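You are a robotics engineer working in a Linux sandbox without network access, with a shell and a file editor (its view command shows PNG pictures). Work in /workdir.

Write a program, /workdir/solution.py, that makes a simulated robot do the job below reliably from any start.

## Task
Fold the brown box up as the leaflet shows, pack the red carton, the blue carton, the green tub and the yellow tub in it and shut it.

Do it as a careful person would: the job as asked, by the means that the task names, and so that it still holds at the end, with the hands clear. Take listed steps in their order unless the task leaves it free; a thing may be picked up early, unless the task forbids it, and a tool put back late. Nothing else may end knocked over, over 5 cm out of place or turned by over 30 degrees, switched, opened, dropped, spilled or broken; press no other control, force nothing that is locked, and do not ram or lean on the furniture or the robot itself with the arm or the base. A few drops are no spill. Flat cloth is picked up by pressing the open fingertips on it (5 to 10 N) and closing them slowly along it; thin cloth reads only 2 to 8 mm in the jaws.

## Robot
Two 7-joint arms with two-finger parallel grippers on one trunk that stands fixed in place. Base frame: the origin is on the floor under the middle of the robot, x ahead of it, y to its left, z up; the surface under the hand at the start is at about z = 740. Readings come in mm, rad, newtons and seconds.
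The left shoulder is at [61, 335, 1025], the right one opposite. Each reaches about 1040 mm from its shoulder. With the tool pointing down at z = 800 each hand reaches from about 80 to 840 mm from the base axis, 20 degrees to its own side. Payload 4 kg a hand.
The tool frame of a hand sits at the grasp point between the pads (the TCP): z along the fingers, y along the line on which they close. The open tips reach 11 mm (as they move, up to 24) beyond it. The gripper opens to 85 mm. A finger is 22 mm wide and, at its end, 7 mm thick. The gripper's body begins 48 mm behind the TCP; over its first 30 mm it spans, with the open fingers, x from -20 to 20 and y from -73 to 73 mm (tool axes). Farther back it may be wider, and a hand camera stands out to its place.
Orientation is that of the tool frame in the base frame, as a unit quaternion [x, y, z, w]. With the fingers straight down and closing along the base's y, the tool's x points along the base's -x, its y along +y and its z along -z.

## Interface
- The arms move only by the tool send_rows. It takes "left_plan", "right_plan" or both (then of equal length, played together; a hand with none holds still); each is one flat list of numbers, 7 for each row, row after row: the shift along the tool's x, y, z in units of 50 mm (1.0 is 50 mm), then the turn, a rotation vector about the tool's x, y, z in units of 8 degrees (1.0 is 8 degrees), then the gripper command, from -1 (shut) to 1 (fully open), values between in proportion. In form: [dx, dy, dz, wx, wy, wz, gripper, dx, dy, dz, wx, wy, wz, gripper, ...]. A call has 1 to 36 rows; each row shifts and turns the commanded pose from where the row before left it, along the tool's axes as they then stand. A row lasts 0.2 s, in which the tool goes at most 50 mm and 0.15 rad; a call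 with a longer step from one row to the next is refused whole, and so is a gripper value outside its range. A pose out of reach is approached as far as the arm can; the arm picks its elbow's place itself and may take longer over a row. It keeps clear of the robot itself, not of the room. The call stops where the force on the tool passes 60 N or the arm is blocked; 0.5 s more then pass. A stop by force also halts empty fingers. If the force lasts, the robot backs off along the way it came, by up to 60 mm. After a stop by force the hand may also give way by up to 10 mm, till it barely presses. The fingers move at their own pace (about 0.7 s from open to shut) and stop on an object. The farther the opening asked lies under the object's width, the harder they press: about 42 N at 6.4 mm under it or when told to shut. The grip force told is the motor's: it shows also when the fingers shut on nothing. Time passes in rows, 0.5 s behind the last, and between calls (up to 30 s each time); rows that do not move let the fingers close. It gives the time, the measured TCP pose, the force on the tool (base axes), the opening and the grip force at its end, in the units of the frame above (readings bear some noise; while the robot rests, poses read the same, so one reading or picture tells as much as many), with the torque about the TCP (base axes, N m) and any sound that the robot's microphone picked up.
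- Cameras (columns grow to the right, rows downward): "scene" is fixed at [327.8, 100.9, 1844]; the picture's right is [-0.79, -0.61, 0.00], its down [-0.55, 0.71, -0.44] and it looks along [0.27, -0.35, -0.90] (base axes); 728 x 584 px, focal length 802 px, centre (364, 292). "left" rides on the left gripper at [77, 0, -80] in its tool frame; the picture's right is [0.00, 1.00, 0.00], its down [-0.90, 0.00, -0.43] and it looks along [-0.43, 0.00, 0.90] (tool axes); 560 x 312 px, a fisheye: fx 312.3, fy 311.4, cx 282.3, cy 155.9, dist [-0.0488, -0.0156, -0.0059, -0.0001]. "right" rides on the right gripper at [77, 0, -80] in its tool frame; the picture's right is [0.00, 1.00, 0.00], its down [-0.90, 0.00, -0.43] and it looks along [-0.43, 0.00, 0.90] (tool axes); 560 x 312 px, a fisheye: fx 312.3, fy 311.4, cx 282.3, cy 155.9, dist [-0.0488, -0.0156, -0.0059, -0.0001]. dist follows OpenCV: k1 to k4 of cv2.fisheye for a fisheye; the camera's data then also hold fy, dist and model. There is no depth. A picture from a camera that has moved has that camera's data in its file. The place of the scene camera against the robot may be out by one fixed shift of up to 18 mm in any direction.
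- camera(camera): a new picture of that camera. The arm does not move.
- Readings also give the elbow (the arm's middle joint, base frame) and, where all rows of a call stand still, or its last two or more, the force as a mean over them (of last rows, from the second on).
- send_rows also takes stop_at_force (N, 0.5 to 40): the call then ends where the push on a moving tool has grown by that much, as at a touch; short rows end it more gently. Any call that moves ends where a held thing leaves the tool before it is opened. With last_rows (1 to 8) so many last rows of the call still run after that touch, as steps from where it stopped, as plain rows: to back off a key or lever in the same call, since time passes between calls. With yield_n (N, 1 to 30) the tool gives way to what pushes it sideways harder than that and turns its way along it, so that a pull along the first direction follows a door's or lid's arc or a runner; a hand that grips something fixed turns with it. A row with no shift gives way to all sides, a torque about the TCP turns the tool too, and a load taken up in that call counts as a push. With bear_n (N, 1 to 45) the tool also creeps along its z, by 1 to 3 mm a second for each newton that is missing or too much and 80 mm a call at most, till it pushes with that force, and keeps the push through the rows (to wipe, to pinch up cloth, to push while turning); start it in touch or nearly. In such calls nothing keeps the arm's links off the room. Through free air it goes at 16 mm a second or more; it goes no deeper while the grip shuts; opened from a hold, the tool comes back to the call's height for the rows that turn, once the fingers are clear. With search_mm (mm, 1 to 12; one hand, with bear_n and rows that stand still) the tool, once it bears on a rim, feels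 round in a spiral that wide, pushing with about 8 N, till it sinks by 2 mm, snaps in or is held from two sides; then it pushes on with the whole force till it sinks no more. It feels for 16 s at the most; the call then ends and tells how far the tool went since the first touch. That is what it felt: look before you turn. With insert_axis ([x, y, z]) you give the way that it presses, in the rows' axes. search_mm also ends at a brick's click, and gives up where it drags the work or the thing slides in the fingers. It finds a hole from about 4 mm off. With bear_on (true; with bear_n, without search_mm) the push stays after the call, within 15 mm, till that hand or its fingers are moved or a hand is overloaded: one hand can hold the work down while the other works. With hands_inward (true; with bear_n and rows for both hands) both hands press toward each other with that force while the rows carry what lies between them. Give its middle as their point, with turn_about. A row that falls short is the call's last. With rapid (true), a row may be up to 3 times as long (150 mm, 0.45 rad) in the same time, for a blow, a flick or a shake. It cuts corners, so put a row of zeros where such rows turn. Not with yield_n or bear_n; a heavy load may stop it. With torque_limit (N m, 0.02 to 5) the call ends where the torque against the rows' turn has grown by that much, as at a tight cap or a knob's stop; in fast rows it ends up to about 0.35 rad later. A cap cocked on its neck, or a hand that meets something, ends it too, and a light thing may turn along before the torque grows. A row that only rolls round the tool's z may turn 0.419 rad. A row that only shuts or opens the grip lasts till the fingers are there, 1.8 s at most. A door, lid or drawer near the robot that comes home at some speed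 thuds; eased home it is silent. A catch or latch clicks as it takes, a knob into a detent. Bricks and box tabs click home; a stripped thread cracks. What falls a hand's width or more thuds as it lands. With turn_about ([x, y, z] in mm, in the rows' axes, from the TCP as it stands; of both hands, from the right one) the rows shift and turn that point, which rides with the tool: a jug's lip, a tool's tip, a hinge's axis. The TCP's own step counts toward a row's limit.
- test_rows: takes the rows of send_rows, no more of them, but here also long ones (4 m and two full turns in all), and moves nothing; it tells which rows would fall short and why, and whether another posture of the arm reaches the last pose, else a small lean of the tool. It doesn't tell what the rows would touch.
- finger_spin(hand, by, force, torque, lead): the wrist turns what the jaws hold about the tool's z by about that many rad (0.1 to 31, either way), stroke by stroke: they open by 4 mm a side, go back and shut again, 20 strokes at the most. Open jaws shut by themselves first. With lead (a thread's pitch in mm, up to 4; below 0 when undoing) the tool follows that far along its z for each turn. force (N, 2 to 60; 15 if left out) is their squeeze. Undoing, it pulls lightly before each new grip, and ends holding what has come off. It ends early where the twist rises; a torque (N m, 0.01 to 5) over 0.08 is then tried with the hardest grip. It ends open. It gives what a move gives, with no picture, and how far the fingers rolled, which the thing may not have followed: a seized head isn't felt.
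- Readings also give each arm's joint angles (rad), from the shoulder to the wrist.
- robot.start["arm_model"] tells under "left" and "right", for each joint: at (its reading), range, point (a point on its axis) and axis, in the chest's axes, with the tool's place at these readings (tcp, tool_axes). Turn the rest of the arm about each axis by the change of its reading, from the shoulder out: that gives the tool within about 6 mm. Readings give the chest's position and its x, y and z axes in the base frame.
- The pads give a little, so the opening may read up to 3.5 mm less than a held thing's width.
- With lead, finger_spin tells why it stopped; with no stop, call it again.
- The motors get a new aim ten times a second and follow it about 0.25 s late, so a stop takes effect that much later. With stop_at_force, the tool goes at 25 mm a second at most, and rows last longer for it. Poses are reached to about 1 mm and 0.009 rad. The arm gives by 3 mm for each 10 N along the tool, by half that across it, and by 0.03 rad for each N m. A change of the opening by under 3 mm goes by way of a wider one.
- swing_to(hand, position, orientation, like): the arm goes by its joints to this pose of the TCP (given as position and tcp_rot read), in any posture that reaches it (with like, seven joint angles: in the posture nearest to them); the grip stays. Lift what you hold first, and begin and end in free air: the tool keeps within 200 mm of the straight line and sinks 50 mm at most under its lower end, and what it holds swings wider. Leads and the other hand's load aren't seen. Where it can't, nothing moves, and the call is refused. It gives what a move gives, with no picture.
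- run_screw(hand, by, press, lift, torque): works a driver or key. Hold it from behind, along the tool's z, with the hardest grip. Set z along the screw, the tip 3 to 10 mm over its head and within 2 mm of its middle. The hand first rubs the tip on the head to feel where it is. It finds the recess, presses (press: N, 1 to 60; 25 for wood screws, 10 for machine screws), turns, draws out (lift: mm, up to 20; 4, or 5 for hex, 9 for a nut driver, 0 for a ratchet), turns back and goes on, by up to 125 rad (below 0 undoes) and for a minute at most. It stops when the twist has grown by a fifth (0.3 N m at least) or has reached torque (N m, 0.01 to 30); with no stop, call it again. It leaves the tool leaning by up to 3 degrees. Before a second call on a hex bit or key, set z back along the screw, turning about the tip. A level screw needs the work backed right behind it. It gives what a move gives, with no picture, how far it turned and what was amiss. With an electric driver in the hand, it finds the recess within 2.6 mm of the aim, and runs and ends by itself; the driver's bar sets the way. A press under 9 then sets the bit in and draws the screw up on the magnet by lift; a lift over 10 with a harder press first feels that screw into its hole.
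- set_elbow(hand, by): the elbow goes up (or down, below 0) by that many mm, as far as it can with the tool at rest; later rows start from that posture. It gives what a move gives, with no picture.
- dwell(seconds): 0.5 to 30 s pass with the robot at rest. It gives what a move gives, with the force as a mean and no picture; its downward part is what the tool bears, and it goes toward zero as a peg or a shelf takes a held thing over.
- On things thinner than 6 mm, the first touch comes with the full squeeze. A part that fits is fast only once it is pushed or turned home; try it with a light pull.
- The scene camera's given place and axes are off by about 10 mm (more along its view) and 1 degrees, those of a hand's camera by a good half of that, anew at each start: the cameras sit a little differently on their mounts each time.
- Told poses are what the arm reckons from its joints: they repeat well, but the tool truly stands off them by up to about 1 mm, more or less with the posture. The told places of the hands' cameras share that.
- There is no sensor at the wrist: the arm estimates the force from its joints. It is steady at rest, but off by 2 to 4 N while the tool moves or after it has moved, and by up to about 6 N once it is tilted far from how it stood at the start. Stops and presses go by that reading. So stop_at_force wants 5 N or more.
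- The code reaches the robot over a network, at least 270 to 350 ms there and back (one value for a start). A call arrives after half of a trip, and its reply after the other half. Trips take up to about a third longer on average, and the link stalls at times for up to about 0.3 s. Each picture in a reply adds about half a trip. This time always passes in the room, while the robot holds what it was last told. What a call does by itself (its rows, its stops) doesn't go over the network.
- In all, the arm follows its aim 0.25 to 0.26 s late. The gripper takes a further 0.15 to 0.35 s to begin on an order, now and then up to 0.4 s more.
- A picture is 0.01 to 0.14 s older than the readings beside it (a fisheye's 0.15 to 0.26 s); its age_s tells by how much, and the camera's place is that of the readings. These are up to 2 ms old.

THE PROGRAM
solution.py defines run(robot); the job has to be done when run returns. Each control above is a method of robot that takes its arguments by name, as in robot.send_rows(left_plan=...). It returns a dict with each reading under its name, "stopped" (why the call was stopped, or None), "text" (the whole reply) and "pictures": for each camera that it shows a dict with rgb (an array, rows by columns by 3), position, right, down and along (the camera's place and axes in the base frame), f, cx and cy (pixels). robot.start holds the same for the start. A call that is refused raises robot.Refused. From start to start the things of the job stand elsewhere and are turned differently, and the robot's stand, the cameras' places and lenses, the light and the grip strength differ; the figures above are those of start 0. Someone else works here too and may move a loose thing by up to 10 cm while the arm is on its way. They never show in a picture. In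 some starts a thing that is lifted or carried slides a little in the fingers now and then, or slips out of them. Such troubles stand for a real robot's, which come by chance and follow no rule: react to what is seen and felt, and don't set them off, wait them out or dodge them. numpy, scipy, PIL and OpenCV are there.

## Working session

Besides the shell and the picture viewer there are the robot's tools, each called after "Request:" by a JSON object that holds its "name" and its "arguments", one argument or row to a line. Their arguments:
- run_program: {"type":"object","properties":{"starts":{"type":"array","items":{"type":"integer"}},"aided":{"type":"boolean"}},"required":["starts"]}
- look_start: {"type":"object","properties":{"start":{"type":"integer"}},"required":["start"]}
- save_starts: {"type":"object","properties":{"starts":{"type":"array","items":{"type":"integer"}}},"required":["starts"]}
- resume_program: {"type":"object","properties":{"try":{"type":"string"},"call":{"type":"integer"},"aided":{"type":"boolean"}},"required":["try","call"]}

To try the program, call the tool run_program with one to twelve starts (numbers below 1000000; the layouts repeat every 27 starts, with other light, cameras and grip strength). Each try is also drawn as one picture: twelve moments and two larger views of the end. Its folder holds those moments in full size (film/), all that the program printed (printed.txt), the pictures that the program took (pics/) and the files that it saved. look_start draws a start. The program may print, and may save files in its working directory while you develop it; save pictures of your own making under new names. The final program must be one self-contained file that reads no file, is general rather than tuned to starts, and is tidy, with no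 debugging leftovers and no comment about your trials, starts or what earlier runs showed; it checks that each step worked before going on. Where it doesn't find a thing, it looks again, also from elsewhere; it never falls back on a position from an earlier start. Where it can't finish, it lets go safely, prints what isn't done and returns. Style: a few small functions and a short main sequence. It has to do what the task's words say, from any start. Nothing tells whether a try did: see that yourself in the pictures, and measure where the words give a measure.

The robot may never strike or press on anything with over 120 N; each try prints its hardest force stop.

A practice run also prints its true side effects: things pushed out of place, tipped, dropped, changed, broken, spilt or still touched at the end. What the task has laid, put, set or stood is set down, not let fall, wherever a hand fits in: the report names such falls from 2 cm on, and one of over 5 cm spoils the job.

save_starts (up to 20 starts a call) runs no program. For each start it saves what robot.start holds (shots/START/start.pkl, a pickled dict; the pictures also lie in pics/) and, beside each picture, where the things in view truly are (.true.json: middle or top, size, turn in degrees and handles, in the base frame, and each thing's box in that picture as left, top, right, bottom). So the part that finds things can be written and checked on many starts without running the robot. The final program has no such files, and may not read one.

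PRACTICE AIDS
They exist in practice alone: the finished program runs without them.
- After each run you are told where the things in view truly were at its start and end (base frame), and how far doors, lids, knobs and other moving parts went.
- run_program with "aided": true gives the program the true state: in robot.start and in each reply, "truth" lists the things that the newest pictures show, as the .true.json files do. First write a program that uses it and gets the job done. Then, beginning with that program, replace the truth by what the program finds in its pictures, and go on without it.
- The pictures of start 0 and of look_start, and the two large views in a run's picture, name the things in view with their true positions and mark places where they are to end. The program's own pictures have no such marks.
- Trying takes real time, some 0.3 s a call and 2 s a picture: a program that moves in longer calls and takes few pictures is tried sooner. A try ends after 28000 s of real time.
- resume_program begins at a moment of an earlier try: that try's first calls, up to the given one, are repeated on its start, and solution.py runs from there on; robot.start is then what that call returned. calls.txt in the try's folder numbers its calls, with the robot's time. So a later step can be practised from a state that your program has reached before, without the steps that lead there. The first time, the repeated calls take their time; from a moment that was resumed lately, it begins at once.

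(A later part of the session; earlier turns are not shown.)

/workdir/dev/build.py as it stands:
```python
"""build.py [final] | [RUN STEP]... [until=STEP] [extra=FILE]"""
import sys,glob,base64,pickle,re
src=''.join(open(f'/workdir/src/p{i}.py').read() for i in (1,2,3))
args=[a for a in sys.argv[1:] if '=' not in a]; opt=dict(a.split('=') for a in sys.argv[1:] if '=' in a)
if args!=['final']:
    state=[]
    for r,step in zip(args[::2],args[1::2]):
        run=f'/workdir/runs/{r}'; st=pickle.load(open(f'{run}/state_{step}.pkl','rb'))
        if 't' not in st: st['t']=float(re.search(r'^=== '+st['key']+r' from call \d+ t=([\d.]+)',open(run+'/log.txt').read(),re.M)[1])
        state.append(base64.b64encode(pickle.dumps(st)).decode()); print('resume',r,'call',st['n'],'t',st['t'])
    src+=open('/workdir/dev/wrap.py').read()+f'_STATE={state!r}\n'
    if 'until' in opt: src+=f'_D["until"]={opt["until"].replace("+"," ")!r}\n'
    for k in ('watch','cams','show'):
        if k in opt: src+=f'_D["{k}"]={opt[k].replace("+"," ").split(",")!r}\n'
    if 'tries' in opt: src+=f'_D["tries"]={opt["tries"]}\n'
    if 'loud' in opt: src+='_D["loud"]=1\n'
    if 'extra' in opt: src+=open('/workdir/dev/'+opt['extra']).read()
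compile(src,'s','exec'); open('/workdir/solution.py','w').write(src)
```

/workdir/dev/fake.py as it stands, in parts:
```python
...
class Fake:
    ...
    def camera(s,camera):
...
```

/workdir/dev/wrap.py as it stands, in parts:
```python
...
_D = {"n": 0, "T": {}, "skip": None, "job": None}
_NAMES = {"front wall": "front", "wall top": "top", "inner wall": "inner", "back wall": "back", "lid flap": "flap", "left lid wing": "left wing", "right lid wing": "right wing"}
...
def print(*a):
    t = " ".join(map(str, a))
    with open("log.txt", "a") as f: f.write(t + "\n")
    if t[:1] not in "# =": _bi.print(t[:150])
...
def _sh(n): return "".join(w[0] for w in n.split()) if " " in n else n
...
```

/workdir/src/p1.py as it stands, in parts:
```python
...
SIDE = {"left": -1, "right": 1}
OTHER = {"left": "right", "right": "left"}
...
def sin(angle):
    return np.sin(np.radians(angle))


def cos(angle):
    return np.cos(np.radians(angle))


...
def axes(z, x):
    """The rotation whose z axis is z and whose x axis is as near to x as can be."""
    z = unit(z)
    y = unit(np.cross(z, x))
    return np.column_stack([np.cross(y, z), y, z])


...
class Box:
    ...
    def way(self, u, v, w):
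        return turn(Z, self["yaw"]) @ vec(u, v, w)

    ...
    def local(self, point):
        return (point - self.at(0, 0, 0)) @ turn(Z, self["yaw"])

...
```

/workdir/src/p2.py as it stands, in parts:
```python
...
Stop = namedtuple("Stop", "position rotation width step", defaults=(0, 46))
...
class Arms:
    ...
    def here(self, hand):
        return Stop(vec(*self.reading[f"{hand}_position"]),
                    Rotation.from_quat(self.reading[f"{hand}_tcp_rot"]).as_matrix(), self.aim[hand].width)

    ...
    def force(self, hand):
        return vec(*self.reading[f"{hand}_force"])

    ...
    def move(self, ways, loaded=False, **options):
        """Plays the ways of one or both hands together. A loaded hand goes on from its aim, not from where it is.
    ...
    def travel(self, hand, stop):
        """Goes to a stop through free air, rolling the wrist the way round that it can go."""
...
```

```bash
cd /workdir; cat src/p3.py
```

```text
# ---------------------------------------------------------------- making room

DRAG_POINTS = [((-120, 101), (120, 101)), ((-120, -103), (120, 101)), ((-120, 101), (120, -103)),
               ((-120, -103), (-111, 235)), ((120, -103), (111, 235))]
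Grip = namedtuple("Grip", "stop size lack")


def take_stock(job):
    """Finds the blank, the table's edge and the things to pack."""
    job.box = None
    views = job.sweep()
    job.box = find_blank(views)
    calibrate(job, "right")
    job.edge = table_edge(views)
    note_items(job, views)


def note_items(job, views):
    for name in SLOTS:
        seen = [item for item in (spot_item(view, name, job.edge) for view in views) if item]
        if seen:
            job.items[name] = min(seen, key=lambda item: item.miss)


def workplace(job):
    """Where both arms reach every crease, with the box's floor on the table."""
    return job.box.but({"x": max(job.edge + 122, 455), "y": -150, "yaw": -89})


def part_way(box, goal, share, turn_share=None):
    """The blank on its way to a goal, turning about its middle."""
    turned = box.but({"yaw": box["yaw"] + (turn_share or share) * wrap(goal["yaw"] - box["yaw"])})
    shift = (1 - share) * box.at(0, 70, 0) + share * goal.at(0, 70, 0) - turned.at(0, 70, 0)
    return turned.but({"x": box["x"] + shift[0], "y": box["y"] + shift[1]})


def next_place(box, goal):
    """Where one drag takes the blank; it makes its big turns further from the table's left end."""
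    spin = abs(wrap(goal["yaw"] - box["yaw"]))
    goal = goal.but({"y": goal["y"] - 60 * (spin > 45)})
    distance = np.linalg.norm(goal.at(0, 70, 0) - box.at(0, 70, 0))
    return part_way(box, goal, 170 / max(distance, 170), 42 / max(spin, 42))


def swept(job):
    """Points that the blank's rims pass on their way to the workplace."""
    places, goal = [job.box], workplace(job)
    for _ in range(7):
        places.append(next_place(places[-1], goal))
    rims = [place.rims()[0] for place in places]
    return np.concatenate([a + (b - a) * k for a, b in zip(rims, rims[1:]) for k in (0.25, 0.5, 0.75, 1)])


def distance_to(points, centre):
    return np.linalg.norm((points - centre)[:, :2], axis=1).min()


def in_the_way(job, item):
    start = distance_to(job.box.rims()[0], item.centre)
    return (workplace(job).local(item.centre)[0] < 235
            or distance_to(swept(job), item.centre) < min(55, start - 4))


def free_spot(job, name):
    """A place on the right for an item, in easy reach and clear of the blank and of the others."""
    passed, goal = swept(job), workplace(job)
    others = np.array([item.centre for item in job.items.values() if item.name != name] + [0 * Z])

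    def cost(spot):
        lacks = (115 - distance_to(others, spot), 80 - distance_to(passed, spot), 280 - goal.local(spot)[0],
                 np.linalg.norm((spot - shoulder("right"))[:2]) - 670)
        return np.linalg.norm(spot - goal.at(280, 0, 0)) + 20 * np.maximum(lacks, 0).sum()

    return min(grid(max(job.edge + 90, 460), 720, -760, -400, step=20).reshape(-1, 3), key=cost)


def close_look(job, name):
    """Finds an item from right above it; where it is gone, searches the table for it."""
    for count in range(5):
        if name in job.items:
            guess = job.items[name]
            side = grip_on(job, guess).stop.rotation[:, 0] * (1, 1, 0)
            view = job.look("right", guess.centre + 33 * Z, 210 + 40 * count, unit(side))
            item = spot_item(view, name, job.edge, floor_under(job, guess.centre))
            if item and item.miss < 3 + count and np.linalg.norm(item.centre - guess.centre) < 30:
                job.items[name] = item
                return item
            if item:
                job.items[name] = item
                continue
        note_items(job, job.sweep())
    raise Snag(f"the {name} was not found")


def floor_under(job, point):
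    u, v, _ = job.box.local(point)
    return TABLE + 3 * (abs(u) < 96 and abs(v) < 82)


def gap_to(item, points):
    """How far the nearest of some points is from an item, seen from above."""
    offsets = np.abs((points - item.centre) @ turn(Z, item.yaw))[:, :2]
    if "tub" in item.name:
        return np.linalg.norm(offsets, axis=1).min() - 27
    return (offsets - (35, 25)).max(1).min()


def grip_on(job, item, lengthwise=True):
    """The best open-fingered stop on an item, the item's width between the fingers and how much room or reach lacks."""
    choices = []
    if "tub" in item.name:
        grips = [(heading, 54) for heading in range(0, 360, 15)]
    else:
        grips = [(item.yaw + k * 90, 70 if k % 2 else 50) for k in range(4) if lengthwise or k % 2 == 0]
    for heading, size in grips:
        side, width = level(heading), min(size + 22, 85)
        rotation = leaned("right", item.centre + 10 * Z, side, toward=side)
        stop = Stop(item.centre + (32 - 8 * rotation[2, 0]) * Z, rotation, width)
        fingers = item.centre + np.array([x * side + k * (width / 2 + y) * rotation[:, 1]
                                          for x in (-13, 0, 13) for y in (0, 12) for k in (-1, 1)])
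        gap = min([gap_to(other, fingers) for other in job.items.values() if other.name != item.name] + [12])
        lack = (max(0, 3 - gap) + max(0, abs(twist("right", stop)) - 140)
                + max(0, stretch("right", stop._replace(position=stop.position + 75 * Z)) - 710))
        cost = abs(twist("right", stop) + 20) + 25 * (12 - gap) + 2 * (size - 50) + 150 * rotation[2, 0] + 30 * lack
        choices.append((cost, Grip(stop, size, lack)))
    return min(choices, key=lambda choice: choice[0])[1]


def pick_up(job, item, lengthwise=True):
    """Grips an item and gives the stop at which it did so."""
    arms = job.arms
    grip, size, _ = grip_on(job, item, lengthwise)
    arms.travel("right", grip._replace(position=grip.position + 75 * Z))
    arms.move({"right": [grip._replace(position=grip.position + 24 * Z)]})
    if arms.move({"right": [grip._replace(step=5)]}, stop_at_force=12):
        raise Snag(f"a finger landed on something at the {item.name}")
    arms.move({"right": [grip._replace(width=30)] * 2})
    if not size - 6 < arms.opening("right") < size + 4:
        raise Snag(f"the {item.name} is not square in the fingers")
    return grip._replace(width=30)


def carry(job, item, grip, spot, camera_side, over=()):
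    """Carries a gripped item low over the table, by way of the points in over, and sets it down on a spot."""
    arms = job.arms
    held = grip.position - item.centre
    rotation = turn(Z, bearing(camera_side) - bearing(grip.rotation[:, 0])) @ grip.rotation
    way = [grip._replace(position=grip.position + 41 * Z, step=14)]
    way += [Stop(point + held, rotation, 30, 36) for point in over or [spot + 41 * Z]]
    width = arms.opening("right") + 12
    try:
        arms.move({"right": way})
        arms.move({"right": [Stop(spot + held - Z, rotation, 30, 5)]}, stop_at_force=9)
    finally:
        below = arms.here("right").position - held
        job.items[item.name] = item._replace(centre=vec(*below[:2], TABLE))
    if below[2] > spot[2] + 12:
        raise Snag(f"the {item.name} met something on its way down")
    arms.move({"right": [arms.shifted("right", 0 * Z, width=width)] * 2
                        + [arms.shifted("right", up * Z, width=width, step=step) for up, step in ((40, 15), (100, 46))]})


def move_aside(job, item):
    spot = free_spot(job, item.name)
    carry(job, item, pick_up(job, item), spot, radial("right", spot))
    return close_look(job, item.name)


def put_aside(job, name):
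    item = close_look(job, name)
    if in_the_way(job, item) and in_the_way(job, move_aside(job, item)):
        raise Snag(f"the {name} is still in the way")


def drag(job, target):
    """Slides the blank toward a place under one fingertip of each hand; on small panels far apart they also turn it."""
    arms = job.arms
    places = [part_way(job.box, target, k) for k in np.linspace(0, 1.1, 7)]

    def track(point):
        return [place.at(*point, 0) for place in places]

    def farthest(hand, point):
        return max(track(point), key=lambda spot: np.linalg.norm(spot - shoulder(hand)))

    def merit(pair):
        excess = [np.linalg.norm((farthest(hand, point) - shoulder(hand))[:2]) - 780 for hand, point in zip(SIDE, pair)]
        overhang = [job.edge + 15 - spot[0] for point in pair for spot in track(point)]
        return unit(track(pair[0])[3] - track(pair[1])[3])[1] - max(0, *excess) / 200 - max(0, *overhang) / 20

    ways = {}
    for hand, point in zip(SIDE, max((pair[::k] for pair in DRAG_POINTS for k in (1, -1)), key=merit)):
        far = farthest(hand, point)
        rotation = leaned(hand, far, radial(hand, far), -Z * cos(6) + radial(hand, far) * sin(6), limit=700)
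        spots = [spot + 11 * rotation[:, 0] for spot in track(point)]
        ways[hand] = ([fingertip(spots[0] + w * Z, rotation, 0, step) for w, step in ((70, 46), (12, 30), (-6, 5))]
                      + [fingertip(spot - 6 * Z, rotation, 0, 11) for spot in spots + spots[-1:]]
                      + [fingertip(spots[-1] + w * Z, rotation, 0, step) for w, step in ((8, 6), (80, 46))])
    for hand in ("right", "left"):
        arms.travel(hand, ways[hand][0])
    arms.move(ways)
    arms.travel("left", home("left")._replace(rotation=axes(-Z, X)))


def place_blank(job):
    for _ in range(12):
        survey(job)
        box, goal = job.box, workplace(job)
        if abs(box["x"] - goal["x"]) < 9 and abs(box["y"] - goal["y"]) < 15 and abs(wrap(box["yaw"] - goal["yaw"])) < 4:
            return job.arms.travel("right", home("right"))
        drag(job, next_place(box, goal))
    raise Snag("the blank does not follow the fingers")


# ---------------------------------------------------------------- folding

def crease(job, hand, name, along, length, top, deep=0, wait=3):
    """Bends a panel that lies on the table over to top degrees, so that it stays about half that far.

    The finger's side bites the panel's cut edge and lifts it, goes under the gap that stays and folds it over.
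    """
    box, p = job.box, PANELS[name]
    hinge = box.at(*(p.hinge + along * np.abs(np.cross(p.outward, Z)))[:2], 0)
    out = box.way(*p.outward)
    rotation = leaned(hand, hinge + (length + 18) * out, out, toward=box.way(0, 1, 0), limit=710)

    def at(r, w, step=46):
        return fingertip(hinge + r * out + (w - 1.8 + 5 * abs(rotation[2, 1])) * Z + 11 * rotation[:, 0], rotation, 0, step)

    def arc(angle, step):
        r = length - 12
        return at(r * cos(angle) + 1.5 * sin(angle), 1.5 + r * sin(angle) - 1.5 * cos(angle), step)

    job.arms.travel(hand, at(length + 6, 70))
    job.arms.move({hand: [at(length + 6, 7, 25)]})
    way = [at(length + 6, 0, 2.5)] * 2
    if box[name] < 15:
        way += [at(length - 13, 0, 3)] * 3 + [at((length - 13) * cos(a), length * sin(a), 2.5) for a in (8, 16, 24, 32)]
        way += [at(length + 3, length * sin(32), 8), at(length + 6, 2, 10)]
    way += [at((length - 8) * cos(a), length * sin(a) - 9, 5) for a in (20, 35, 50, 65, 80)]
    way += [arc(a, 6) for a in [*range(95, top, 15), top]]
    way += [way[-1]._replace(position=way[-1].position - deep * Z, step=4)] * wait
    way += [arc(a, 14) for a in range(top - 20, 89, -20)] + [at(25, length - 12, 14), at(30, 75, 14)]
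    job.arms.move({hand: way})


def fold_side(job, hand):
    s, name = SIDE[hand], f"{hand} side"
    parts = (name, f"{hand} front ear", f"{hand} back ear")
    hold(job, OTHER[hand], -s * 45, 0, 42)
    measure(job, job.look(hand, job.box.at(s * 105, 20, 0), 270), *parts)
    for _ in range(3):
        crease(job, hand, name, 0, 45, 170, 12, 26)
        job.box = job.box.but(dict(zip(parts, (94, -44, -44))))
        measure(job, job.look(hand, job.box.at(s * 105, 20, 0), 270), *parts)
        if job.box[name] > 88:
            return
    raise Snag(f"the {name} stands at {job.box[name]:.0f} degrees")


def sweep_ear(job, hand, end):
    """Swings an ear in with the outer finger and pinches it against its side; end is 1 at the back, -1 in front."""
    box, s = job.box, SIDE[hand]
    rotation = axes(-Z, box.way(0, 1, 0))

    def at(u, v, w, step=46, width=60):
        return Stop(box.at(s * u, end * v, w + 18.4), rotation, width, step)

    def arc(angle, w, step):
        off = 1.5 + 6.5 * abs(cos(angle)) + 11 * abs(sin(angle))
        return at(133 - 37 * sin(angle) + off * cos(angle), 78 + 37 * cos(angle) + off * sin(angle), w, step)

    job.arms.travel(hand, arc(-65, 70, 46))
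    job.arms.move({hand: [arc(-65, 12, 20)] + [arc(a, 12, 12) for a in (-40, -15, 10, 35, 60, 85)]
                         + [at(89, 55, 15, 9)] * 2 + [at(89, 55, 15, 9, 21 if end > 0 else 24)] * 2})
    job.arms.call("dwell", seconds=0.5)
    job.arms.move({hand: [at(89, 55, 15)] * 2 + [at(89, 80, 15, 10), at(89, 102, 15, 12), at(89, 102, 70)]})


def fold_ears(job, hand):
    s = SIDE[hand]
    hold(job, OTHER[hand], *((-45, 0) if s > 0 else (25, 45)), 42)
    ears = {f"{hand} back ear": 1, f"{hand} front ear": -1}
    for _ in range(6):
        view = job.look(hand, job.box.at(s * 80, 0, 30), 260)
        measure(job, view)
        job.box = job.box.but({name: flute_bend(view, job.box, name, -60, 102) for name in ears})
        loose = [name for name in ears if job.box[name] < 72]
        if not loose:
            return
        sweep_ear(job, hand, ears[loose[0]])
        job.box = job.box.but({loose[0]: 85, f"{hand} side": 90})
    raise Snag("an ear does not stay in")


def raise_front(job):
    """Lifts the front wall by the left edge of its inner part, far enough for a finger to get under it."""
    hold(job, "right", 25, 45, 42)
    for count in range(4):
        measure(job, job.look("left", job.box.at(-50, -70, 10), 300, tilt=8), "front")
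        box = job.box
        if box["front"] > 30:
            return
        rotation = axes(-Z, box.way(-1, 0, 0))

        def at(u, angle, step, up=0):
            return fingertip(box.at(-u - 11, -81.5 - 84 * cos(angle), up - 1 + 84 * sin(angle)), rotation, 0, step)

        job.arms.travel("left", at(98, 0, 46, 90))
        job.arms.move({"left": [at(98, 0, 40, 9), at(98, 0, 4)] + [at(82, 0, 4)] * 3
                               + [at(82, a, 6) for a in (8, 16, 24, 35, 45, 60, 75)] + [at(82, 90, 6)] * 12
                               + [at(82, 60, 10), at(105, 60, 10), at(115, 60, 46, 50)]})
        job.box = box.but({"front": 43})
    raise Snag("the front wall does not stay up")


def roll_inner_wall(job):
    """Pushes the front wall up with the left finger, rolls its inner part over the ears and ends on the floor."""
    box = job.box

    def at(v, w, lean, step=8):
        rotation = axes(box.way(sin(10), cos(10) * sin(lean), -cos(10) * cos(lean)), box.way(-1, 0, 0))
        return fingertip(box.at(-45, v, w) + 7 * rotation[:, 2], rotation, 0, step)

    def arc(centre, r, angle, lean):
        return at(centre[0] + r * sin(angle) - 8.5 * cos(angle), centre[1] + r * cos(angle) + 8.5 * sin(angle), lean)

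    foot, top, inner = (-81.5, 1.5), (-81.5, 46.5), (-74.5, 46.5)
    first = arc(foot, 92, -62, 14)
    job.arms.travel("left", first._replace(position=first.position + box.way(0, -20, 75), step=46))
    job.arms.move({"left": [first._replace(position=first.position + box.way(0, -15, 0), step=30)]
                           + [arc(foot, *p) for p in ((87, -50, 14), (84, -35, 17), (81, -20, 21), (80, 0, 25))]
                           + [arc(top, *p) for p in ((35, 20, 25), (36, 40, 20), (38, 60, 15), (40, 80, 10))]
                           + [arc(inner, *p) for p in ((34, 100, 0), (35, 120, -5), (36, 140, -15))]
                           + [at(-51, 17, -20, 5)] * 3 + [at(-53, 9, -20, 5)] * 3})
    job.arms.bear("left", 30)


def pinch_wall(job):
    """Squeezes the inner wall home with the right hand; rocking the hand lets the tabs ride over the floor."""
    arms, box = job.arms, job.box

    def at(w, width, step=8, lean=8):
        rotation = axes(box.way(-sin(lean), 0, -cos(lean)), box.way(1, 0, 0))
        return Stop(box.at(41, -77, w + 10) - 14 * rotation[:, 2], rotation, width, step)

    arms.travel("right", at(90, 66, 46))
    arms.move({"right": [at(30, 66, 20), at(7, 66)] + [at(7, width) for width in (40, 28, 16, 0) for _ in range(3)]})
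    for _ in range(8):
        if arms.opening("right") < 11.5:
            break
        arms.move({"right": [at(8, 0, lean=lean) for lean in (12, 16, 20, 16, 12, 8, 8)]}, loaded=True)
    arms.move({"right": [at(4, 0, 2)] * 3}, loaded=True)
    arms.move({"right": [at(7, 40)] * 4 + [at(90, 40, 20)]}, loaded=True)


def press_down(job, hand, u, v, w):
    """Pushes on something about as high as the box with the shut fingers, which aim for height w."""
    box = job.box
    rotation = axes(-Z, box.way(SIDE[hand], 0, 0))
    way = [fingertip(box.at(u, v, height), rotation, 0, step)
           for height, step in [(100, 46), (62, 20)] + [(w, 3)] * 4 + [(56, 6), (100, 46)]]
    job.arms.travel(hand, way[0])
    job.arms.move({hand: way})


def lock_front(job):
    """Rolls the front wall over the ears and presses its two tabs into their slots."""
    arms = job.arms
    hold(job, "right", 25, 45, 42)
    measure(job, job.look("left", job.box.at(-50, -70, 10), 300, tilt=8), "front")
    if job.box["front"] < 80:
        arms.clicks = 0
        roll_inner_wall(job)
        job.holding = None
        lift_off(job, "right")
        pinch_wall(job)
        rest(job, "right")
        lift_off(job, "left")
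        job.box = job.box.but({"front": 90, "top": 90, "inner": 90})
    let_go(job)
    for u in (-20, 50, -53):
        measure(job, job.look("left", job.box.at(-40, -20, 10), 300), "front")
        if job.box["front"] < 80:
            raise Snag("the front wall sprang open")
        press_down(job, "left", u, -78, 30)
        if arms.clicks >= 2:
            return
    raise Snag("the tabs were not heard to click home")


def fold_wing(job, hand):
    s, name = SIDE[hand], f"{hand} wing"
    hold(job, OTHER[hand], -s * 35, 205, 32)
    for _ in range(4):
        view = job.look(hand, job.box.at(s * 100, 190, 0), 250)
        measure(job, view)
        job.box = job.box.but({name: flute_bend(view, job.box, name, 15, 135)})
        if job.box[name] > 90:
            return
        crease(job, hand, name, 215, 36.5, 175, 6, 24)
        job.box = job.box.but({name: 100})
    raise Snag(f"the {name} does not stay up")


def fold_flap(job):
    """The flap is bent only part of the way, so that its spring holds the lid shut later."""
    hold(job, "left", -35, 205, 32)
    for _ in range(4):
        measure(job, job.look("right", job.box.at(70, 250, 0), 240), "flap")
        if job.box["flap"] > 32:
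            return
        crease(job, "right", "flap", 20, 37.5, 100, 0, 8)
        job.box = job.box.but({"flap": 47})
    raise Snag("the flap does not stay up")


def raise_back(job):
    """Takes the lid by its flap and stands the back wall up; it springs back part of the way."""
    hold(job, "left", -25, -25, 30)
    measure(job, job.look("right", job.box.at(50, 170, 20), 340), "back")
    box = job.box

    def at(angle, width, step, out=0, far=0):
        way = 100 + 0.42 * angle * min(1, angle / 80)
        flap = vec(0, cos(way), sin(way))
        fold = vec(30, 81.5 + far, 1.5) + (198 - min(angle, 2)) * vec(0, cos(angle), sin(angle))
        rotation = axes(box.way(*(-flap * cos(15) - X * sin(15))), box.way(1, 0, 0))
        return Stop(box.at(*(fold + (32 + out) * flap)), rotation, width, step)

    if box["back"] < 20:
        job.arms.travel("right", at(0, 68, 46, 70, 13))
        job.arms.move({"right": [at(0, 68, 14, 0, 13)] + [at(0, width, 6) for width in [68, 40, 40] + [14] * 6 + [0, 0]]})
        if not 0.5 < job.arms.opening("right") < 7:
            raise Snag("the flap is not in the fingers")
        job.arms.move({"right": [at(a, 0, 20) for a in [10, 20, 30, 45, 60, 75, 85] + [93] * 20 + [80, 65, 52, 44]]
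                                + [at(44, 60, 20)] * 2 + [at(44, 60, 20, 70)]})
        job.box = box.but({"back": 26, "lid": 15, "flap": 52})
    let_go(job)
    survey(job)
    if job.box["back"] + job.box["lid"] < 25:
        raise Snag("the lid does not stay up")


# ---------------------------------------------------------------- packing

def is_packed(job, view, name):
    item = spot_item(view, name, job.edge, TABLE + 3)
    if not item:
        return False
    job.items[name] = item
    reach = np.abs(job.box.local(item_points(name, item.centre, item.yaw)) - vec(0, 4, 0)).max(0)
    return item.miss < 5 and reach[0] < 86 and reach[1] < 72


def look_into_box(job):
    view = job.look("right", job.box.at(10, 0, 30), 360)
    measure(job, view)
    return view


def pack(job, name):
    if is_packed(job, look_into_box(job), name):
        return
    item = close_look(job, name)
    if grip_on(job, item, False).lack:
        item = move_aside(job, item)
    box, (u, v) = job.box, SLOTS[name]
    over = [box.at(165, v, 41), box.at(150, v, 54), box.at(u, v, 54)]
    carry(job, item, pick_up(job, item, False), box.at(u, v, 3), box.way(*(X if "carton" in name else Y)),
          over[2 * (box.local(item.centre)[0] < 100):])
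    if not is_packed(job, look_into_box(job), name):
        raise Snag(f"the {name} does not lie in its place")


# ---------------------------------------------------------------- shutting

def lid_point(slope, r):
    """The v and w of the lid's outer face, r from its hinge, when it has swung up and over by slope degrees."""
    back = np.interp(slope, [0, 40, 77, 108], [0, 35, 67, 90])
    return vec(81.5 + 45 * cos(back) + r * cos(slope) + 1.5 * sin(slope),
               1.5 + 45 * sin(back) + r * sin(slope) - 1.5 * cos(slope))


def jaws(box, v, w, tilt, step, width=64):
    """The open right hand across the lid's front fold; v and w are those of its rear fingertip."""
    rotation = axes(box.way(-sin(14), cos(14) * sin(tilt), -cos(14) * cos(tilt)), box.way(1, 0, 0))
    return fingertip(box.at(14, v, w + 2.5) - 32 * rotation[:, 1] * np.sign(rotation[:, 1] @ box.way(0, 1, 0)),
                     rotation, width, step)


def backstop(box, end, u, v, w, step=46, lean=0):
    """The shut left hand with its flat side toward the box; end is -1 in front of the box and 1 behind it."""
    rotation = axes(box.way(sin(28), cos(28) * sin(lean), -cos(28) * cos(lean)), box.way(0, end, 0))
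    return fingertip(box.at(u, v, w) + 11 * rotation[:, 0], rotation, 0, step)


def lower_lid(job):
    """Draws the lid over with the right hand's rear finger while the left keeps the box from sliding forward."""
    arms, box = job.arms, job.box
    arms.swing("left", backstop(box, -1, -150, -110, 150, lean=12))
    arms.move({"left": [backstop(box, -1, *place, lean=22)
                        for place in ((-35, -115, 70), (-18, -97, 24, 25), (-18, -84, 24, 4))]})
    rotation, shift = box.frames()["lid"]
    _, v, w = box.local(rotation @ vec(0, 279.5, 0) + shift)
    arms.travel("right", jaws(box, v + 16, w + 60, 8, 46))
    way = [jaws(box, v + 16, w - 16, 8, 15)]
    for slope in np.linspace(box["back"] + box["lid"] + 6, 138, 12):
        v, w = lid_point(slope, 153) - (0, 18) if slope < 90 else lid_point(slope, np.interp(slope, [90, 162], [135, 131]))
        way.append(jaws(box, v, w, np.interp(slope, [70, 130], [8, 0]), 12))
    arms.move({"right": way})
    arms.move({"left": [backstop(box, -1, -18, -100, 24, 6, 22), backstop(box, -1, -90, -125, 40, 30, 16),
                        backstop(box, -1, -200, -90, 110)]})


def tuck_flap(job):
    """With the left hand behind the box, the right hand's front finger folds the flap in as the lid goes down."""
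    arms, box = job.arms, job.box
    arms.travel("left", backstop(box, 1, -210, 100, 130))
    arms.move({"left": [backstop(box, 1, -40, 125, 70), backstop(box, 1, 12, 102, 28, 25), backstop(box, 1, 12, 84, 28, 4)]})
    ways = {"left": [backstop(box, 1, 12, 84, 28)] * 2, "right": [jaws(box, *lid_point(a, 131), 0, 10) for a in (147, 155)]}
    for slope, ahead, tilt, squeeze in ((162, 28, 0, 0), (161, 18, 2, 3), (160, 8, 5, 7), (160, 0, 8, 10), (160, 0, 8, 10),
                                        (164, 0, 8, 10), (168, 0, 7, 9), (172, 0, 4, 4), (177, 5, 0, 0)):
        v = lid_point(slope, 153)[0] - 1.5 - ahead + 64
        w = lid_point(slope, (81.5 - v) / -cos(slope))[1]
        ways["right"].append(jaws(box, v + squeeze, w, tilt, 3))
        ways["left"].append(backstop(box, 1, 12, 83 - squeeze, 28, 3))
    arms.move(ways, loaded=True)
    arms.move({"right": [jaws(box, v - 3, w, 0, 3, 72)] * 2 + [jaws(box, v - 3, w + 15, 0, 5, 72), jaws(box, v, 130, 0, 30, 72)],
               "left": [backstop(box, 1, 12, 90, 28, 4)] * 2 + [backstop(box, 1, 12, 102, 35, 8), backstop(box, 1, -60, 120, 130)]},
              loaded=True)


def shut(job):
    survey(job)
    if job.box["back"] + job.box["lid"] < 150:
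        lower_lid(job)
        tuck_flap(job)
        job.box = job.box.but({"back": 87, "lid": 90})
        rest(job, "left")
        survey(job)
    if job.box["back"] + job.box["lid"] < 150:
        raise Snag("the lid sprang open")
    job.box = job.box.but({"flap": 88})
    for w in (46, 43, 40):
        press_down(job, "right", 0, -50, w)
        measure(job, job.look("right", job.box.at(-50, 0, 45), 330, tilt=28), "lid")
        if job.box["back"] + job.box["lid"] > 174:
            return
    raise Snag("the lid does not stay down")


# ---------------------------------------------------------------- the job

def fold_pack_and_shut(job):
    stand_back(job)
    attempt(job, take_stock)
    for name in SLOTS:
        if name not in job.items or in_the_way(job, job.items[name]):
            attempt(job, put_aside, name)
    attempt(job, place_blank)
    attempt(job, calibrate, "left")
    for step, *arguments in ((fold_side, "left"), (fold_side, "right"), (fold_ears, "right"), (fold_ears, "left"),
                             (raise_front,), (lock_front,), (fold_wing, "right"), (fold_flap,), (fold_wing, "left"),
                             (raise_back,), *((pack, name) for name in SLOTS), (shut,)):
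        attempt(job, step, *arguments)


def run(robot):
    job = Job(robot)
    try:
        fold_pack_and_shut(job)
        print("The box is folded, packed and shut.")
    except Snag as snag:
        print(f"Not finished: {snag}; the steps after it are not done.")
    stand_back(job)
```

```bash
cd /workdir; cat dev/wrap.py; cat dev/ed.py; cat dev/log.sh; cat dev/x_lock.py | head -60; ls runs | tail -15
```

```text
# ================= development wrapper
import sys as _sys, pickle as _pk, base64 as _b64, time as _time
np.set_printoptions(precision=1, suppress=True, linewidth=200)
_D = {"n": 0, "T": {}, "skip": None, "job": None}
_NAMES = {"front wall": "front", "wall top": "top", "inner wall": "inner", "back wall": "back", "lid flap": "flap", "left lid wing": "left wing", "right lid wing": "right wing"}
import builtins as _bi
def print(*a):
    t = " ".join(map(str, a))
    with open("log.txt", "a") as f: f.write(t + "\n")
    if t[:1] not in "# =": _bi.print(t[:150])
_eb0 = flute_bend
def flute_bend(v, b, n, *a):
    r = _eb0(v, b, n, *a); print("   flute", n, r, _D["T"].get(n, {}).get("now")); return r
def _sh(n): return "".join(w[0] for w in n.split()) if " " in n else n
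def _where():
    f, st = _sys._getframe(2), []
    while f:
        if f.f_globals is globals() and not f.f_code.co_name.startswith(("_", "<")) and f.f_code.co_name not in ("call", "move", "run", "attempt", "fold_pack_and_shut"): st.append(f.f_code.co_name)
        f = f.f_back
    return ">".join(st[::-1])
_call0 = Arms.call
def _call(self, control, **a):
    r = _call0(self, control, **a); _D["n"] += 1
    if control == "camera":
        _D["T"] = {_NAMES.get(t["name"].replace("brown box ", ""), t["name"].replace("brown box ", "")): t for t in r.get("truth") or []}
        print(f"#{_D['n']} pic {a['camera']} {_where()}")
        return r
    extra = " ".join(l for l in r["text"].split("\n") if not l.startswith(("time_s", "left_", "right_", "chest", "truth", "right joints", "left joints")))
    extra = __import__("re").sub(r"stops so far: \d+(, the hardest at \d+ N)?", "", extra).replace("the force on the tool changed by as much as was asked; the commanded pose now lies on the row's line, as far along as the tool got", "touch")[:200]
    msg = ""
    for h in SIDE:
        F = self.force(h)
        if np.linalg.norm(F) > 6: msg += f" F{h[0]}{np.round(F).astype(int)}"
        if h + "_plan" in a and self.aim[h].position is not None and "bear_n" not in a and "stop_at_force" not in a and len(a[h + "_plan"]) < 252:
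            e = self.here(h).position - self.aim[h].position
            if np.linalg.norm(e) > 3: msg += f" e{h[0]}{np.round(e).astype(int)}"
    if extra.strip() or msg or control == "swing_to" or _D.get("loud"):
        print(f"#{_D['n']} t={r['time_s']} {_where()}{msg} {extra}" + (f" {r[a['hand'] + '_joint angles']}" if control == "swing_to" else ""))
    if _where().split(">")[-1] in _D.get("watch", ()):
        for cam in _D.get("cams", ("scene",)):
            t = self.robot.camera(camera=cam); _D["n"] += 1
            T = {_NAMES.get(x["name"].replace("brown box ", ""), x["name"].replace("brown box ", "")): x for x in t.get("truth") or []}
            print(f"   watch#{_D['n']}", *(f"{_sh(n)}={T[n]['now']:.0f}" for n in _D.get("show", ("back", "lid", "flap", "left wing", "right wing")) if n in T), [T["brown box"][k] for k in ("centre", "yaw", "tilt")] if "brown box" in T else "")
    return r
Arms.call = _call
def _report(job, tag=""):
    T, b = _D["T"], job.box
    if b is None: return
    msg = f"   {tag} box {b['x']:.1f},{b['y']:.1f},{b['yaw']:.1f}"
    if "brown box" in T:
        t = T["brown box"]; msg += f" err {b['x'] - t['centre'][0]:.1f},{b['y'] - t['centre'][1]:.1f},{wrap(b['yaw'] - t['yaw']):.1f}" + (f" TILT {t['tilt']}" if t["tilt"] else "")
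    for n in PANELS:
        tr = T.get(n, {}).get("now")
        if abs(b[n]) > 1 or abs(tr or 0) > 1.5: msg += f" {_sh(n)}={b[n]:.0f}" + ("" if tr is None else f"/{tr:.0f}")
    print(msg)
_fit0 = fit_box
def fit_box(*a, **k):
    box, share = _fit0(*a, **k); _report(type("J", (), {"box": box}), f"fit {share:.2f}")
    for c in k.get("cameras", ()): print("   mount", np.round(c.mount, 2).tolist(), np.round(c.tint, 2).tolist())
    return box, share
_spot0 = spot_item
def spot_item(view, name, *a):
    it = _spot0(view, name, *a); t = _D["T"].get(name)
    if it and "note_items" not in _where(): print(f"   {name} {it.centre[:2]} yaw {it.yaw:.0f} miss {it.miss:.1f}" + (f" err {it.centre[:2] - t['centre'][:2]} {(it.yaw - t['yaw'] + 90) % 180 - 90:.0f} tilt {t['tilt']}" if t else ""))
    return it
_att0 = attempt
def attempt(job, step, *arguments, **k):
    key = " ".join((step.__name__,) + arguments)
    if _D["skip"]:
        if key != _D["skip"]: return
        _D["skip"] = None
    if key == _D.get("until"): raise SystemExit
    st = {k: v for k, v in vars(job).items() if k not in ("arms", "cameras", "box", "items")}
    st.update(box=job.box and dict(job.box.state), items={k: tuple(v) for k, v in job.items.items()}, cameras={h: vars(c) for h, c in job.cameras.items()}, widths={h: job.arms.aim[h].width for h in SIDE}, key=key, n=_D["n"], t=job.arms.reading["time_s"])
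    _pk.dump(st, open(f"state_{key.replace(' ', '_')}.pkl", "wb"))
    print(f"=== {key} from call {_D['n']} t={job.arms.reading['time_s']} cpu={_time.process_time():.0f}")
    return _att0(job, step, *arguments, tries=_D.get("tries", 2))
_sb0 = stand_back
def stand_back(job):
    if not _D["skip"]: _sb0(job)
_Job0 = Job
def Job(robot):
    job = _Job0(robot)
    if _STATE:
        sts = [_pk.loads(_b64.b64decode(s)) for s in _STATE]
        st = min(sts, key=lambda s: abs(s.get("t", 0) - robot.start["time_s"])); st.pop("t", 0); _D["skip"], _D["n"] = st.pop("key"), st.pop("n")
        for h, c in st.pop("cameras").items(): vars(job.cameras[h]).update(c)
        for h, w in st.pop("widths").items(): job.arms.aim[h] = job.arms.here(h)._replace(width=w)
        b = st.pop("box"); job.box = b and Box(**b); job.items = {k: Item(*v) for k, v in st.pop("items").items()}; vars(job).update(st)
    _D["job"] = job
    return job
_run0 = run
def run(robot):
    try: _run0(robot)
    except SystemExit: pass
    print("end t=", _D["job"].arms.reading["time_s"], "calls", _D["n"])
def sub(f,a,b,n=1):
    s=open(f).read(); assert s.count(a)>=1,('missing',a[:60]); assert n==0 or s.count(a)==n,('count',s.count(a),a[:60]); open(f,'w').write(s.replace(a,b))
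def fn(f,name,text):
    """replaces a top-level def (up to the next top-level statement)"""
    import re
    s=open(f).read(); a=s.index(f'\ndef {name}(')+1; m=re.search(r'\n\n\n(?=\S)',s[a:]); b=a+m.start()+1 if m else len(s)
    open(f,'w').write(s[:a]+text.strip('\n')+'\n'+s[b:] if text else s[:a]+s[b+2:])
P1,P2,P3=[f'/workdir/src/p{i}.py' for i in (1,2,3)]
#!/bin/bash
# log.sh RUN_start FROM [TO]
f=$(find /workdir/runs/$1 -name log.txt)
awk -v a="$2" -v b="$3" '$0 ~ "^=== "a {p=1} b!="" && $0 ~ "^=== "b {p=0} p' $f | grep -v "^#[0-9]* pic\|>bear\|>hold stopped" | grep -v "travel F[lr]\[[^]]*\] *$\|swing" | cut -c1-${W:-210}

def _w(job, tag):
    T = {}
    for cam in ("scene", "left", "right"):
        t = job.arms.robot.camera(camera=cam); _D["n"] += 1
        T.update({_NAMES.get(x["name"].replace("brown box ", ""), x["name"].replace("brown box ", "")): x for x in t.get("truth") or []})
    a = job.arms
    print(f"   {tag} #{_D['n']}", *(f"{_sh(n)}={T[n]['now']:.1f}" for n in ("front", "top", "inner", "left front ear", "right front ear") if n in T), [T["brown box"][k] for k in ("centre", "yaw", "tilt")] if "brown box" in T else "", "open", a.opening("right"), "L", job.box.local(a.here("left").position + 23.6 * a.here("left").rotation[:, 2]), "R", job.box.local(a.here("right").position + 23.6 * a.here("right").rotation[:, 2]), a.force("left"), a.force("right"))
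057_start7
058_start7
059_start7
060_start20
061_start20
062_start1
062_start11
062_start15
062_start2
062_start3
062_start4
062_start5
062_start6
062_start8
062_start9
```

```bash
cd /workdir; sh dev/log.sh 062_start1 "fold_ears right" "fold_ears left" | cut -c1-330 | head -90
```

```text
=== fold_ears right from call 118 t=309.7 cpu=5
   fit 1.00 box 464.2,-149.4,266.7 err -1.8,-0.4,-0.3 ls=93/94 lfe=-43/-44 lbe=-42/-44 rs=93/94 rfe=-43/-44 rbe=-41/-44
   flute right back ear -45 -43.9
   flute right front ear -45 -43.8
#122 t=321.6 fold_ears>sweep_ear Fl[-12   9  40] 
#123 t=323.0 fold_ears>sweep_ear Fl[-13   9  40] 
#124 t=326.4 fold_ears>sweep_ear Fl[-13   8  41] 
   fit 0.95 box 448.5,-145.0,260.6 err -2.5,-0.0,-0.4 ls=93/94 lfe=-43/-44 lbe=-42/-44 rs=90/94 rfe=-45/-44 rbe=85/5
   flute right back ear 9 4.8
   flute right front ear -42 -43.6
#128 t=340.9 fold_ears>sweep_ear Fl[-12   8  42] 
#129 t=342.2 fold_ears>sweep_ear Fl[-11   9  41] 
#130 t=345.0 fold_ears>sweep_ear Fl[-11   8  40] 
   fit 0.97 box 444.4,-144.3,256.5 err -2.6,-0.3,-0.5 ls=93/94 lfe=-43/-44 lbe=-42/-44 rs=90/94 rfe=-42/-43 rbe=85/5
   flute right back ear 9 4.7
   flute right front ear -42 -43.2
#134 t=358.3 fold_ears>sweep_ear Fl[-12  10  42] 
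#135 t=359.6 fold_ears>sweep_ear Fl[-12   9  42] 
#136 t=362.3 fold_ears>sweep_ear Fl[-11   9  40] 
   fit 0.99 box 441.2,-142.1,253.0 err -2.8,-0.1,0.0 ls=93/94 lfe=-43/-44 lbe=-42/-44 rs=90/90 rfe=-42/-43 rbe=85/5
   flute right back ear 0 4.7
   flute right front ear -39 -42.9
#140 t=375.3 fold_ears>sweep_ear Fl[-8  8 42] 
#141 t=376.6 fold_ears>sweep_ear Fl[-8  8 42] 
#142 t=379.3 fold_ears>sweep_ear Fl[-8  8 41] 
   fit 1.00 box 442.8,-143.4,252.9 err -2.2,-0.4,-0.1 ls=93/94 lfe=-43/-44 lbe=-42/-44 rs=90/89 rfe=-39/-43 rbe=85/87
   flute right back ear 84 86.8
   flute right front ear -42 -42.9
#146 t=392.2 fold_ears>sweep_ear Fl[-10   7  41] 
#147 t=393.6 fold_ears>sweep_ear Fl[-10   7  42] 
#148 t=396.3 fold_ears>sweep_ear Fl[-9  8 40] 
   fit 0.98 box 444.8,-144.0,252.9 err -2.2,0.0,-0.1 ls=93/94 lfe=-43/-44 lbe=-42/-44 rs=90/90 rfe=85/84 rbe=84/87
   flute right back ear 87 86.8
   flute right front ear 84 83.5
```

```bash
cd /workdir; cat > dev/x_ear.py <<'EOF'

def _we(job, hand, tag):
    T = {}
    for cam in ("scene", hand, OTHER[hand]):
        t = job.arms.robot.camera(camera=cam); _D["n"] += 1
        T.update({_NAMES.get(x["name"].replace("brown box ", ""), x["name"].replace("brown box ", "")): x for x in t.get("truth") or []})
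    a = job.arms
    print(f"   {tag} #{_D['n']}", *(f"{_sh(n)}={T[n]['now']:.1f}" for n in (f"{hand} side", f"{hand} back ear", f"{hand} front ear", "back") if n in T), [T["brown box"][k] for k in ("centre", "yaw", "tilt")] if "brown box" in T else "", "H", job.box.local(a.here(hand).position + 18.4 * a.here(hand).rotation[:, 2]), a.force(hand))

def sweep_ear(job, hand, end):
    box, s = job.box, SIDE[hand]
    rotation = axes(-Z, box.way(0, 1, 0))

    def at(u, v, w, step=46, width=60):
        return Stop(box.at(s * u, end * v, w + 18.4), rotation, width, step)

    def arc(angle, w, step):
        off = 1.5 + 6.5 * abs(cos(angle)) + 11 * abs(sin(angle))
        return at(133 - 37 * sin(angle) + off * cos(angle), 78 + 37 * cos(angle) + off * sin(angle), w, step)

    job.arms.travel(hand, arc(-65, 70, 46))
    job.arms.move({hand: [arc(-65, 12, 20)]})
    for a in (-40, -15, 0, 10, 22, 35, 60, 85):
        job.arms.move({hand: [arc(a, 12, 12)]}, loaded=True); _we(job, hand, f"a={a}")
    raise SystemExit
EOF
python3 dev/build.py 062_start1 fold_ears_right extra=x_ear.py
```

```text
resume 062_start1 call 118 t 309.7
```

Request:
{"name": "resume_program", "arguments": {
  "try": "062_start1",
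  "call": 118,
  "aided": true
}}

```text
start 1: the program ran to its end; ended at 338 s after 36 calls; force stops 0; side effects: ox box is still touched; ox box right back ear is still touched; picture: runs/063_start1/film.png
truly, at the start (base frame, mm): brown box middle [641.0, -179.0, 741.0], turned 122.0 degrees; red carton middle [507.0, 16.0, 756.0], turned 166.0 degrees; brown box inside top [640.0, -180.0, 743.0], turned 122.0 degrees; blue carton middle [426.0, -79.0, 756.0], turned 149.0 degrees; green tub middle [395.0, -467.0, 756.0], turned -100.0 degrees; yellow tub middle [584.0, -537.0, 756.0], turned -159.0 degrees; brown box right side middle [579.0, -78.0, 741.0], turned to 0.0 degrees (shut 90.0, open 0.0); brown box right back ear middle [491.0, -132.0, 741.0], turned to 0.0 degrees (shut 90.0, open 0.0); brown box right front ear middle [670.0, -22.0, 741.0], turned to -0.0 degrees (shut 90.0, open 0.0); brown box left lid wing middle [524.0, -380.0, 741.0], turned to 0.0 degrees (shut 90.0, open 0.0); brown box back wall middle [553.0, -234.0, 741.0], turned to -0.0 degrees (shut 90.0, open 0.0); brown box front wall middle [730.0, -124.0, 741.0], turned to -0.0 degrees (shut 90.0, open 0.0); brown box right lid wing middle [409.0, -195.0, 741.0], turned to 0.0 degrees (shut 90.0, open 0.0); brown box lid flap middle [388.0, -336.0, 741.0], turned to 0.0 degrees (shut 90.0, open 0.0); brown box wall top middle [752.0, -110.0, 741.0], turned to -0.0 degrees (shut 90.0, open 0.0); brown box inner wall middle [774.0, -97.0, 741.0], turned to 0.0 degrees (shut 90.0, open 0.0)
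truly, at the end (base frame, mm): brown box middle [463.0, -147.0, 743.0], turned -94.0 degrees; red carton middle [462.0, -561.0, 756.0], turned 151.0 degrees; brown box inside top [464.0, -147.0, 745.0], turned -94.0 degrees; blue carton middle [521.0, -660.0, 756.0], turned 145.0 degrees; green tub middle [702.0, -502.0, 756.0], turned -70.0 degrees; yellow tub middle [584.0, -537.0, 756.0], turned -159.0 degrees; brown box right back ear middle [556.0, -231.0, 765.0], turned to 34.5 degrees (shut 90.0, open 0.0); brown box left side middle [468.0, -53.0, 766.0], turned to 94.0 degrees (shut 90.0, open 0.0); brown box right lid wing middle [661.0, -270.0, 742.0], turned to 0.1 degrees (shut 90.0, open 0.0); brown box right side middle [456.0, -239.0, 766.0], turned to 102.3 degrees (shut 90.0, open 0.0); brown box left back ear middle [566.0, -41.0, 769.0], turned to -43.8 degrees (shut 90.0, open 0.0); brown box back wall middle [567.0, -154.0, 743.0], turned to -6.7 degrees (shut 90.0, open 0.0); brown box left front ear middle [371.0, -26.0, 765.0], turned to -43.7 degrees (shut 90.0, open 0.0); brown box front wall middle [359.0, -141.0, 741.0], turned to 1.6 degrees (shut 90.0, open 0.0); brown box wall top middle [333.0, -139.0, 742.0], turned to 0.7 degrees (shut 90.0, open 0.0); brown box lid middle [665.0, -161.0, 741.0], turned to 5.2 degrees (shut 90.0, open 0.0)
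truly, parts that move: brown box right side turns from 90 (shut) to 0 (open) degrees: 0 at the start, -0.3 to 161.7 on the way, 102.3 at the end; brown box right back ear turns from 90 (shut) to 0 (open) degrees: 0 at the start, -78.9 to 34.5 on the way, 34.5 at the end; brown box right front ear turns from 90 (shut) to 0 (open) degrees: -0 at the start, -78.9 to 0.3 on the way, -43.8 at the end; brown box left lid wing turns from 90 (shut) to 0 (open) degrees: 0 at the start, 0 to 0.1 on the way, 0.1 at the end; brown box back wall turns from 90 (shut) to 0 (open) degrees: -0 at the start, -6.7 to 0.3 on the way, -6.7 at the end; brown box front wall turns from 90 (shut) to 0 (open) degrees: -0 at the start, -0 to 1.6 on the way, 1.6 at the end; brown box right lid wing turns from 90 (shut) to 0 (open) degrees: 0 at the start, 0 to 0.1 on the way, 0.1 at the end; brown box lid flap turns from 90 (shut) to 0 (open) degrees: 0 at the start, 0 to 0.2 on the way, 0.2 at the end
end t= 336.7 calls 154
```

```bash
cd /workdir; grep -v "^#[0-9]* pic" runs/063_start1/log.txt | cut -c1-220; ls runs/063_start1/pics | tail -26 | head -30; cat dev/sheet.py
```

```text
=== fold_ears right from call 118 t=310.0 cpu=1
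#119 t=311.4 fold_ears>look>travel Fl[-3  2 41] 
   fit 1.00 box 464.0,-149.3,266.7 err -2.0,-0.3,-0.3 ls=93/94 lfe=-43/-44 lbe=-42/-44 rs=93/94 rfe=-43/-44 rbe=-41/-44
   flute right back ear -45 -43.9
   flute right front ear -45 -43.8
#121 t=315.3 fold_ears>sweep_ear>travel Fl[-2  4 42] 
#122 t=316.7 fold_ears>sweep_ear Fl[-2  4 43] 
#123 t=317.9 fold_ears>sweep_ear Fl[-2  3 43] 
   a=-40 #126 rs=94.2 rbe=-43.9 back=0.3 [[466.0, -150.0, 741.0], -93.0, 0] H [166.6  98.2  11.7] [ 1.  -1.9 -0.2]
#127 t=320.7 fold_ears>sweep_ear Fl[-2  4 44] 
   a=-15 #130 rs=94.2 rbe=-20.4 back=0.3 [[466.0, -150.0, 741.0], -93.0, 0] H [152.6 110.6  11.5] [ 0.  -2.4  1. ]
#131 t=323.5 fold_ears>sweep_ear Fl[-2  3 43] 
   a=0 #134 rs=94.2 rbe=-2.3 back=0.3 [[466.0, -150.0, 741.0], -93.0, 0] H [140.5 114.6  11.9] [ 0.1 -1.3  2. ]
#135 t=326.1 fold_ears>sweep_ear Fl[-3  3 43] 
   a=10 #138 rs=94.2 rbe=7.0 back=0.3 [[466.0, -150.0, 741.0], -93.0, 0] H [135.9 116.   12. ] [ 0.1 -1.1  2. ]
#139 t=328.6 fold_ears>sweep_ear Fl[-2  3 43] 
   a=22 #142 rs=94.2 rbe=19.3 back=0.3 [[466.0, -150.0, 741.0], -93.0, 0] H [129.  116.7  12.1] [ 1.5 -1.8  2.1]
#143 t=331.1 fold_ears>sweep_ear Fl[-3  3 42] 
   a=35 #146 rs=94.2 rbe=28.4 back=0.1 [[466.0, -150.0, 741.0], -93.0, 0] H [123.8 115.9  12. ] [ 0.7 -4.3 -0.2]
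#147 t=333.9 fold_ears>sweep_ear Fl[-3  4 44] Fr[  8 -16   0] er[  6 -11   1] 
   a=60 #150 rs=97.4 rbe=29.3 back=-1.8 [[466.0, -150.0, 742.0], -93.0, 0] H [118.8 115.7  13.1] [  8.1 -15.7  -0.1]
#151 t=336.7 fold_ears>sweep_ear Fl[-8  8 45] Fr[ 21 -20  -3] er[ 13 -15   3] 
   a=85 #154 rs=102.4 rbe=34.3 back=-6.7 [[463.0, -147.0, 743.0], -94.0, 1] H [111.7 108.6  15.2] [ 21.1 -19.9  -3. ]
end t= 336.7 calls 154
171_left.json
171_left.png
173_scene.json
173_scene.png
174_right.json
174_right.png
175_left.json
175_left.png
177_scene.json
177_scene.png
178_right.json
178_right.png
179_left.json
179_left.png
181_scene.json
181_scene.png
182_right.json
182_right.png
183_left.json
183_left.png
185_scene.json
185_scene.png
186_right.json
186_right.png
187_left.json
187_left.png
"""sheet.py RUN_start call[:RUN] ... ; call = number of a camera call, or f<k> film frame"""
import sys,cv2,glob,numpy as np
def picfile(run,call):
    calls=[l.split() for l in open(f'{run}/calls.txt')]; cams=[int(c[0]) for c in calls if c[-1]=='camera']
    fs=[f for f in sorted(glob.glob(run+'/pics/*.png')) if not f.split('/')[-1].startswith('000')]
    cams=cams[len(cams)-len(fs):]; call=min(cams,key=lambda c:abs(c-call)); return fs[cams.index(call)],call
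if __name__=='__main__':
  ims=[]; run=None
  for a in sys.argv[1:]:
    if '_' in a: run=f'/workdir/runs/{a}'; continue
    if a[0]=='f': f=sorted(glob.glob(run+'/film/*'))[int(a[1:])]; lab=f.split('/')[-1]
    else: f,c=picfile(run,int(a)); lab=f'{run.split("/")[-1]} #{c}'
    im=cv2.imread(f); g=min(2.5,110/max(im.mean(),1)); im=np.clip(im*max(g,1),0,255).astype(np.uint8)
    if im.shape[1]!=560: im=cv2.resize(im,(560,im.shape[0]*560//im.shape[1]),interpolation=cv2.INTER_AREA)
    cv2.putText(im,lab,(5,18),0,0.6,(0,255,255),1); ims.append(im)
  n=3 if len(ims)>4 else 2
  rows=[]
  for i in range(0,len(ims),n):
    r=ims[i:i+n]; H=max(x.shape[0] for x in r)
    r=[np.pad(x,((0,H-x.shape[0]),(0,0),(0,0))) for x in r]; r+=[np.zeros_like(r[0])]*(n-len(r)); rows.append(np.hstack(r))
  cv2.imwrite('/workdir/v/a.png',np.vstack(rows))
```

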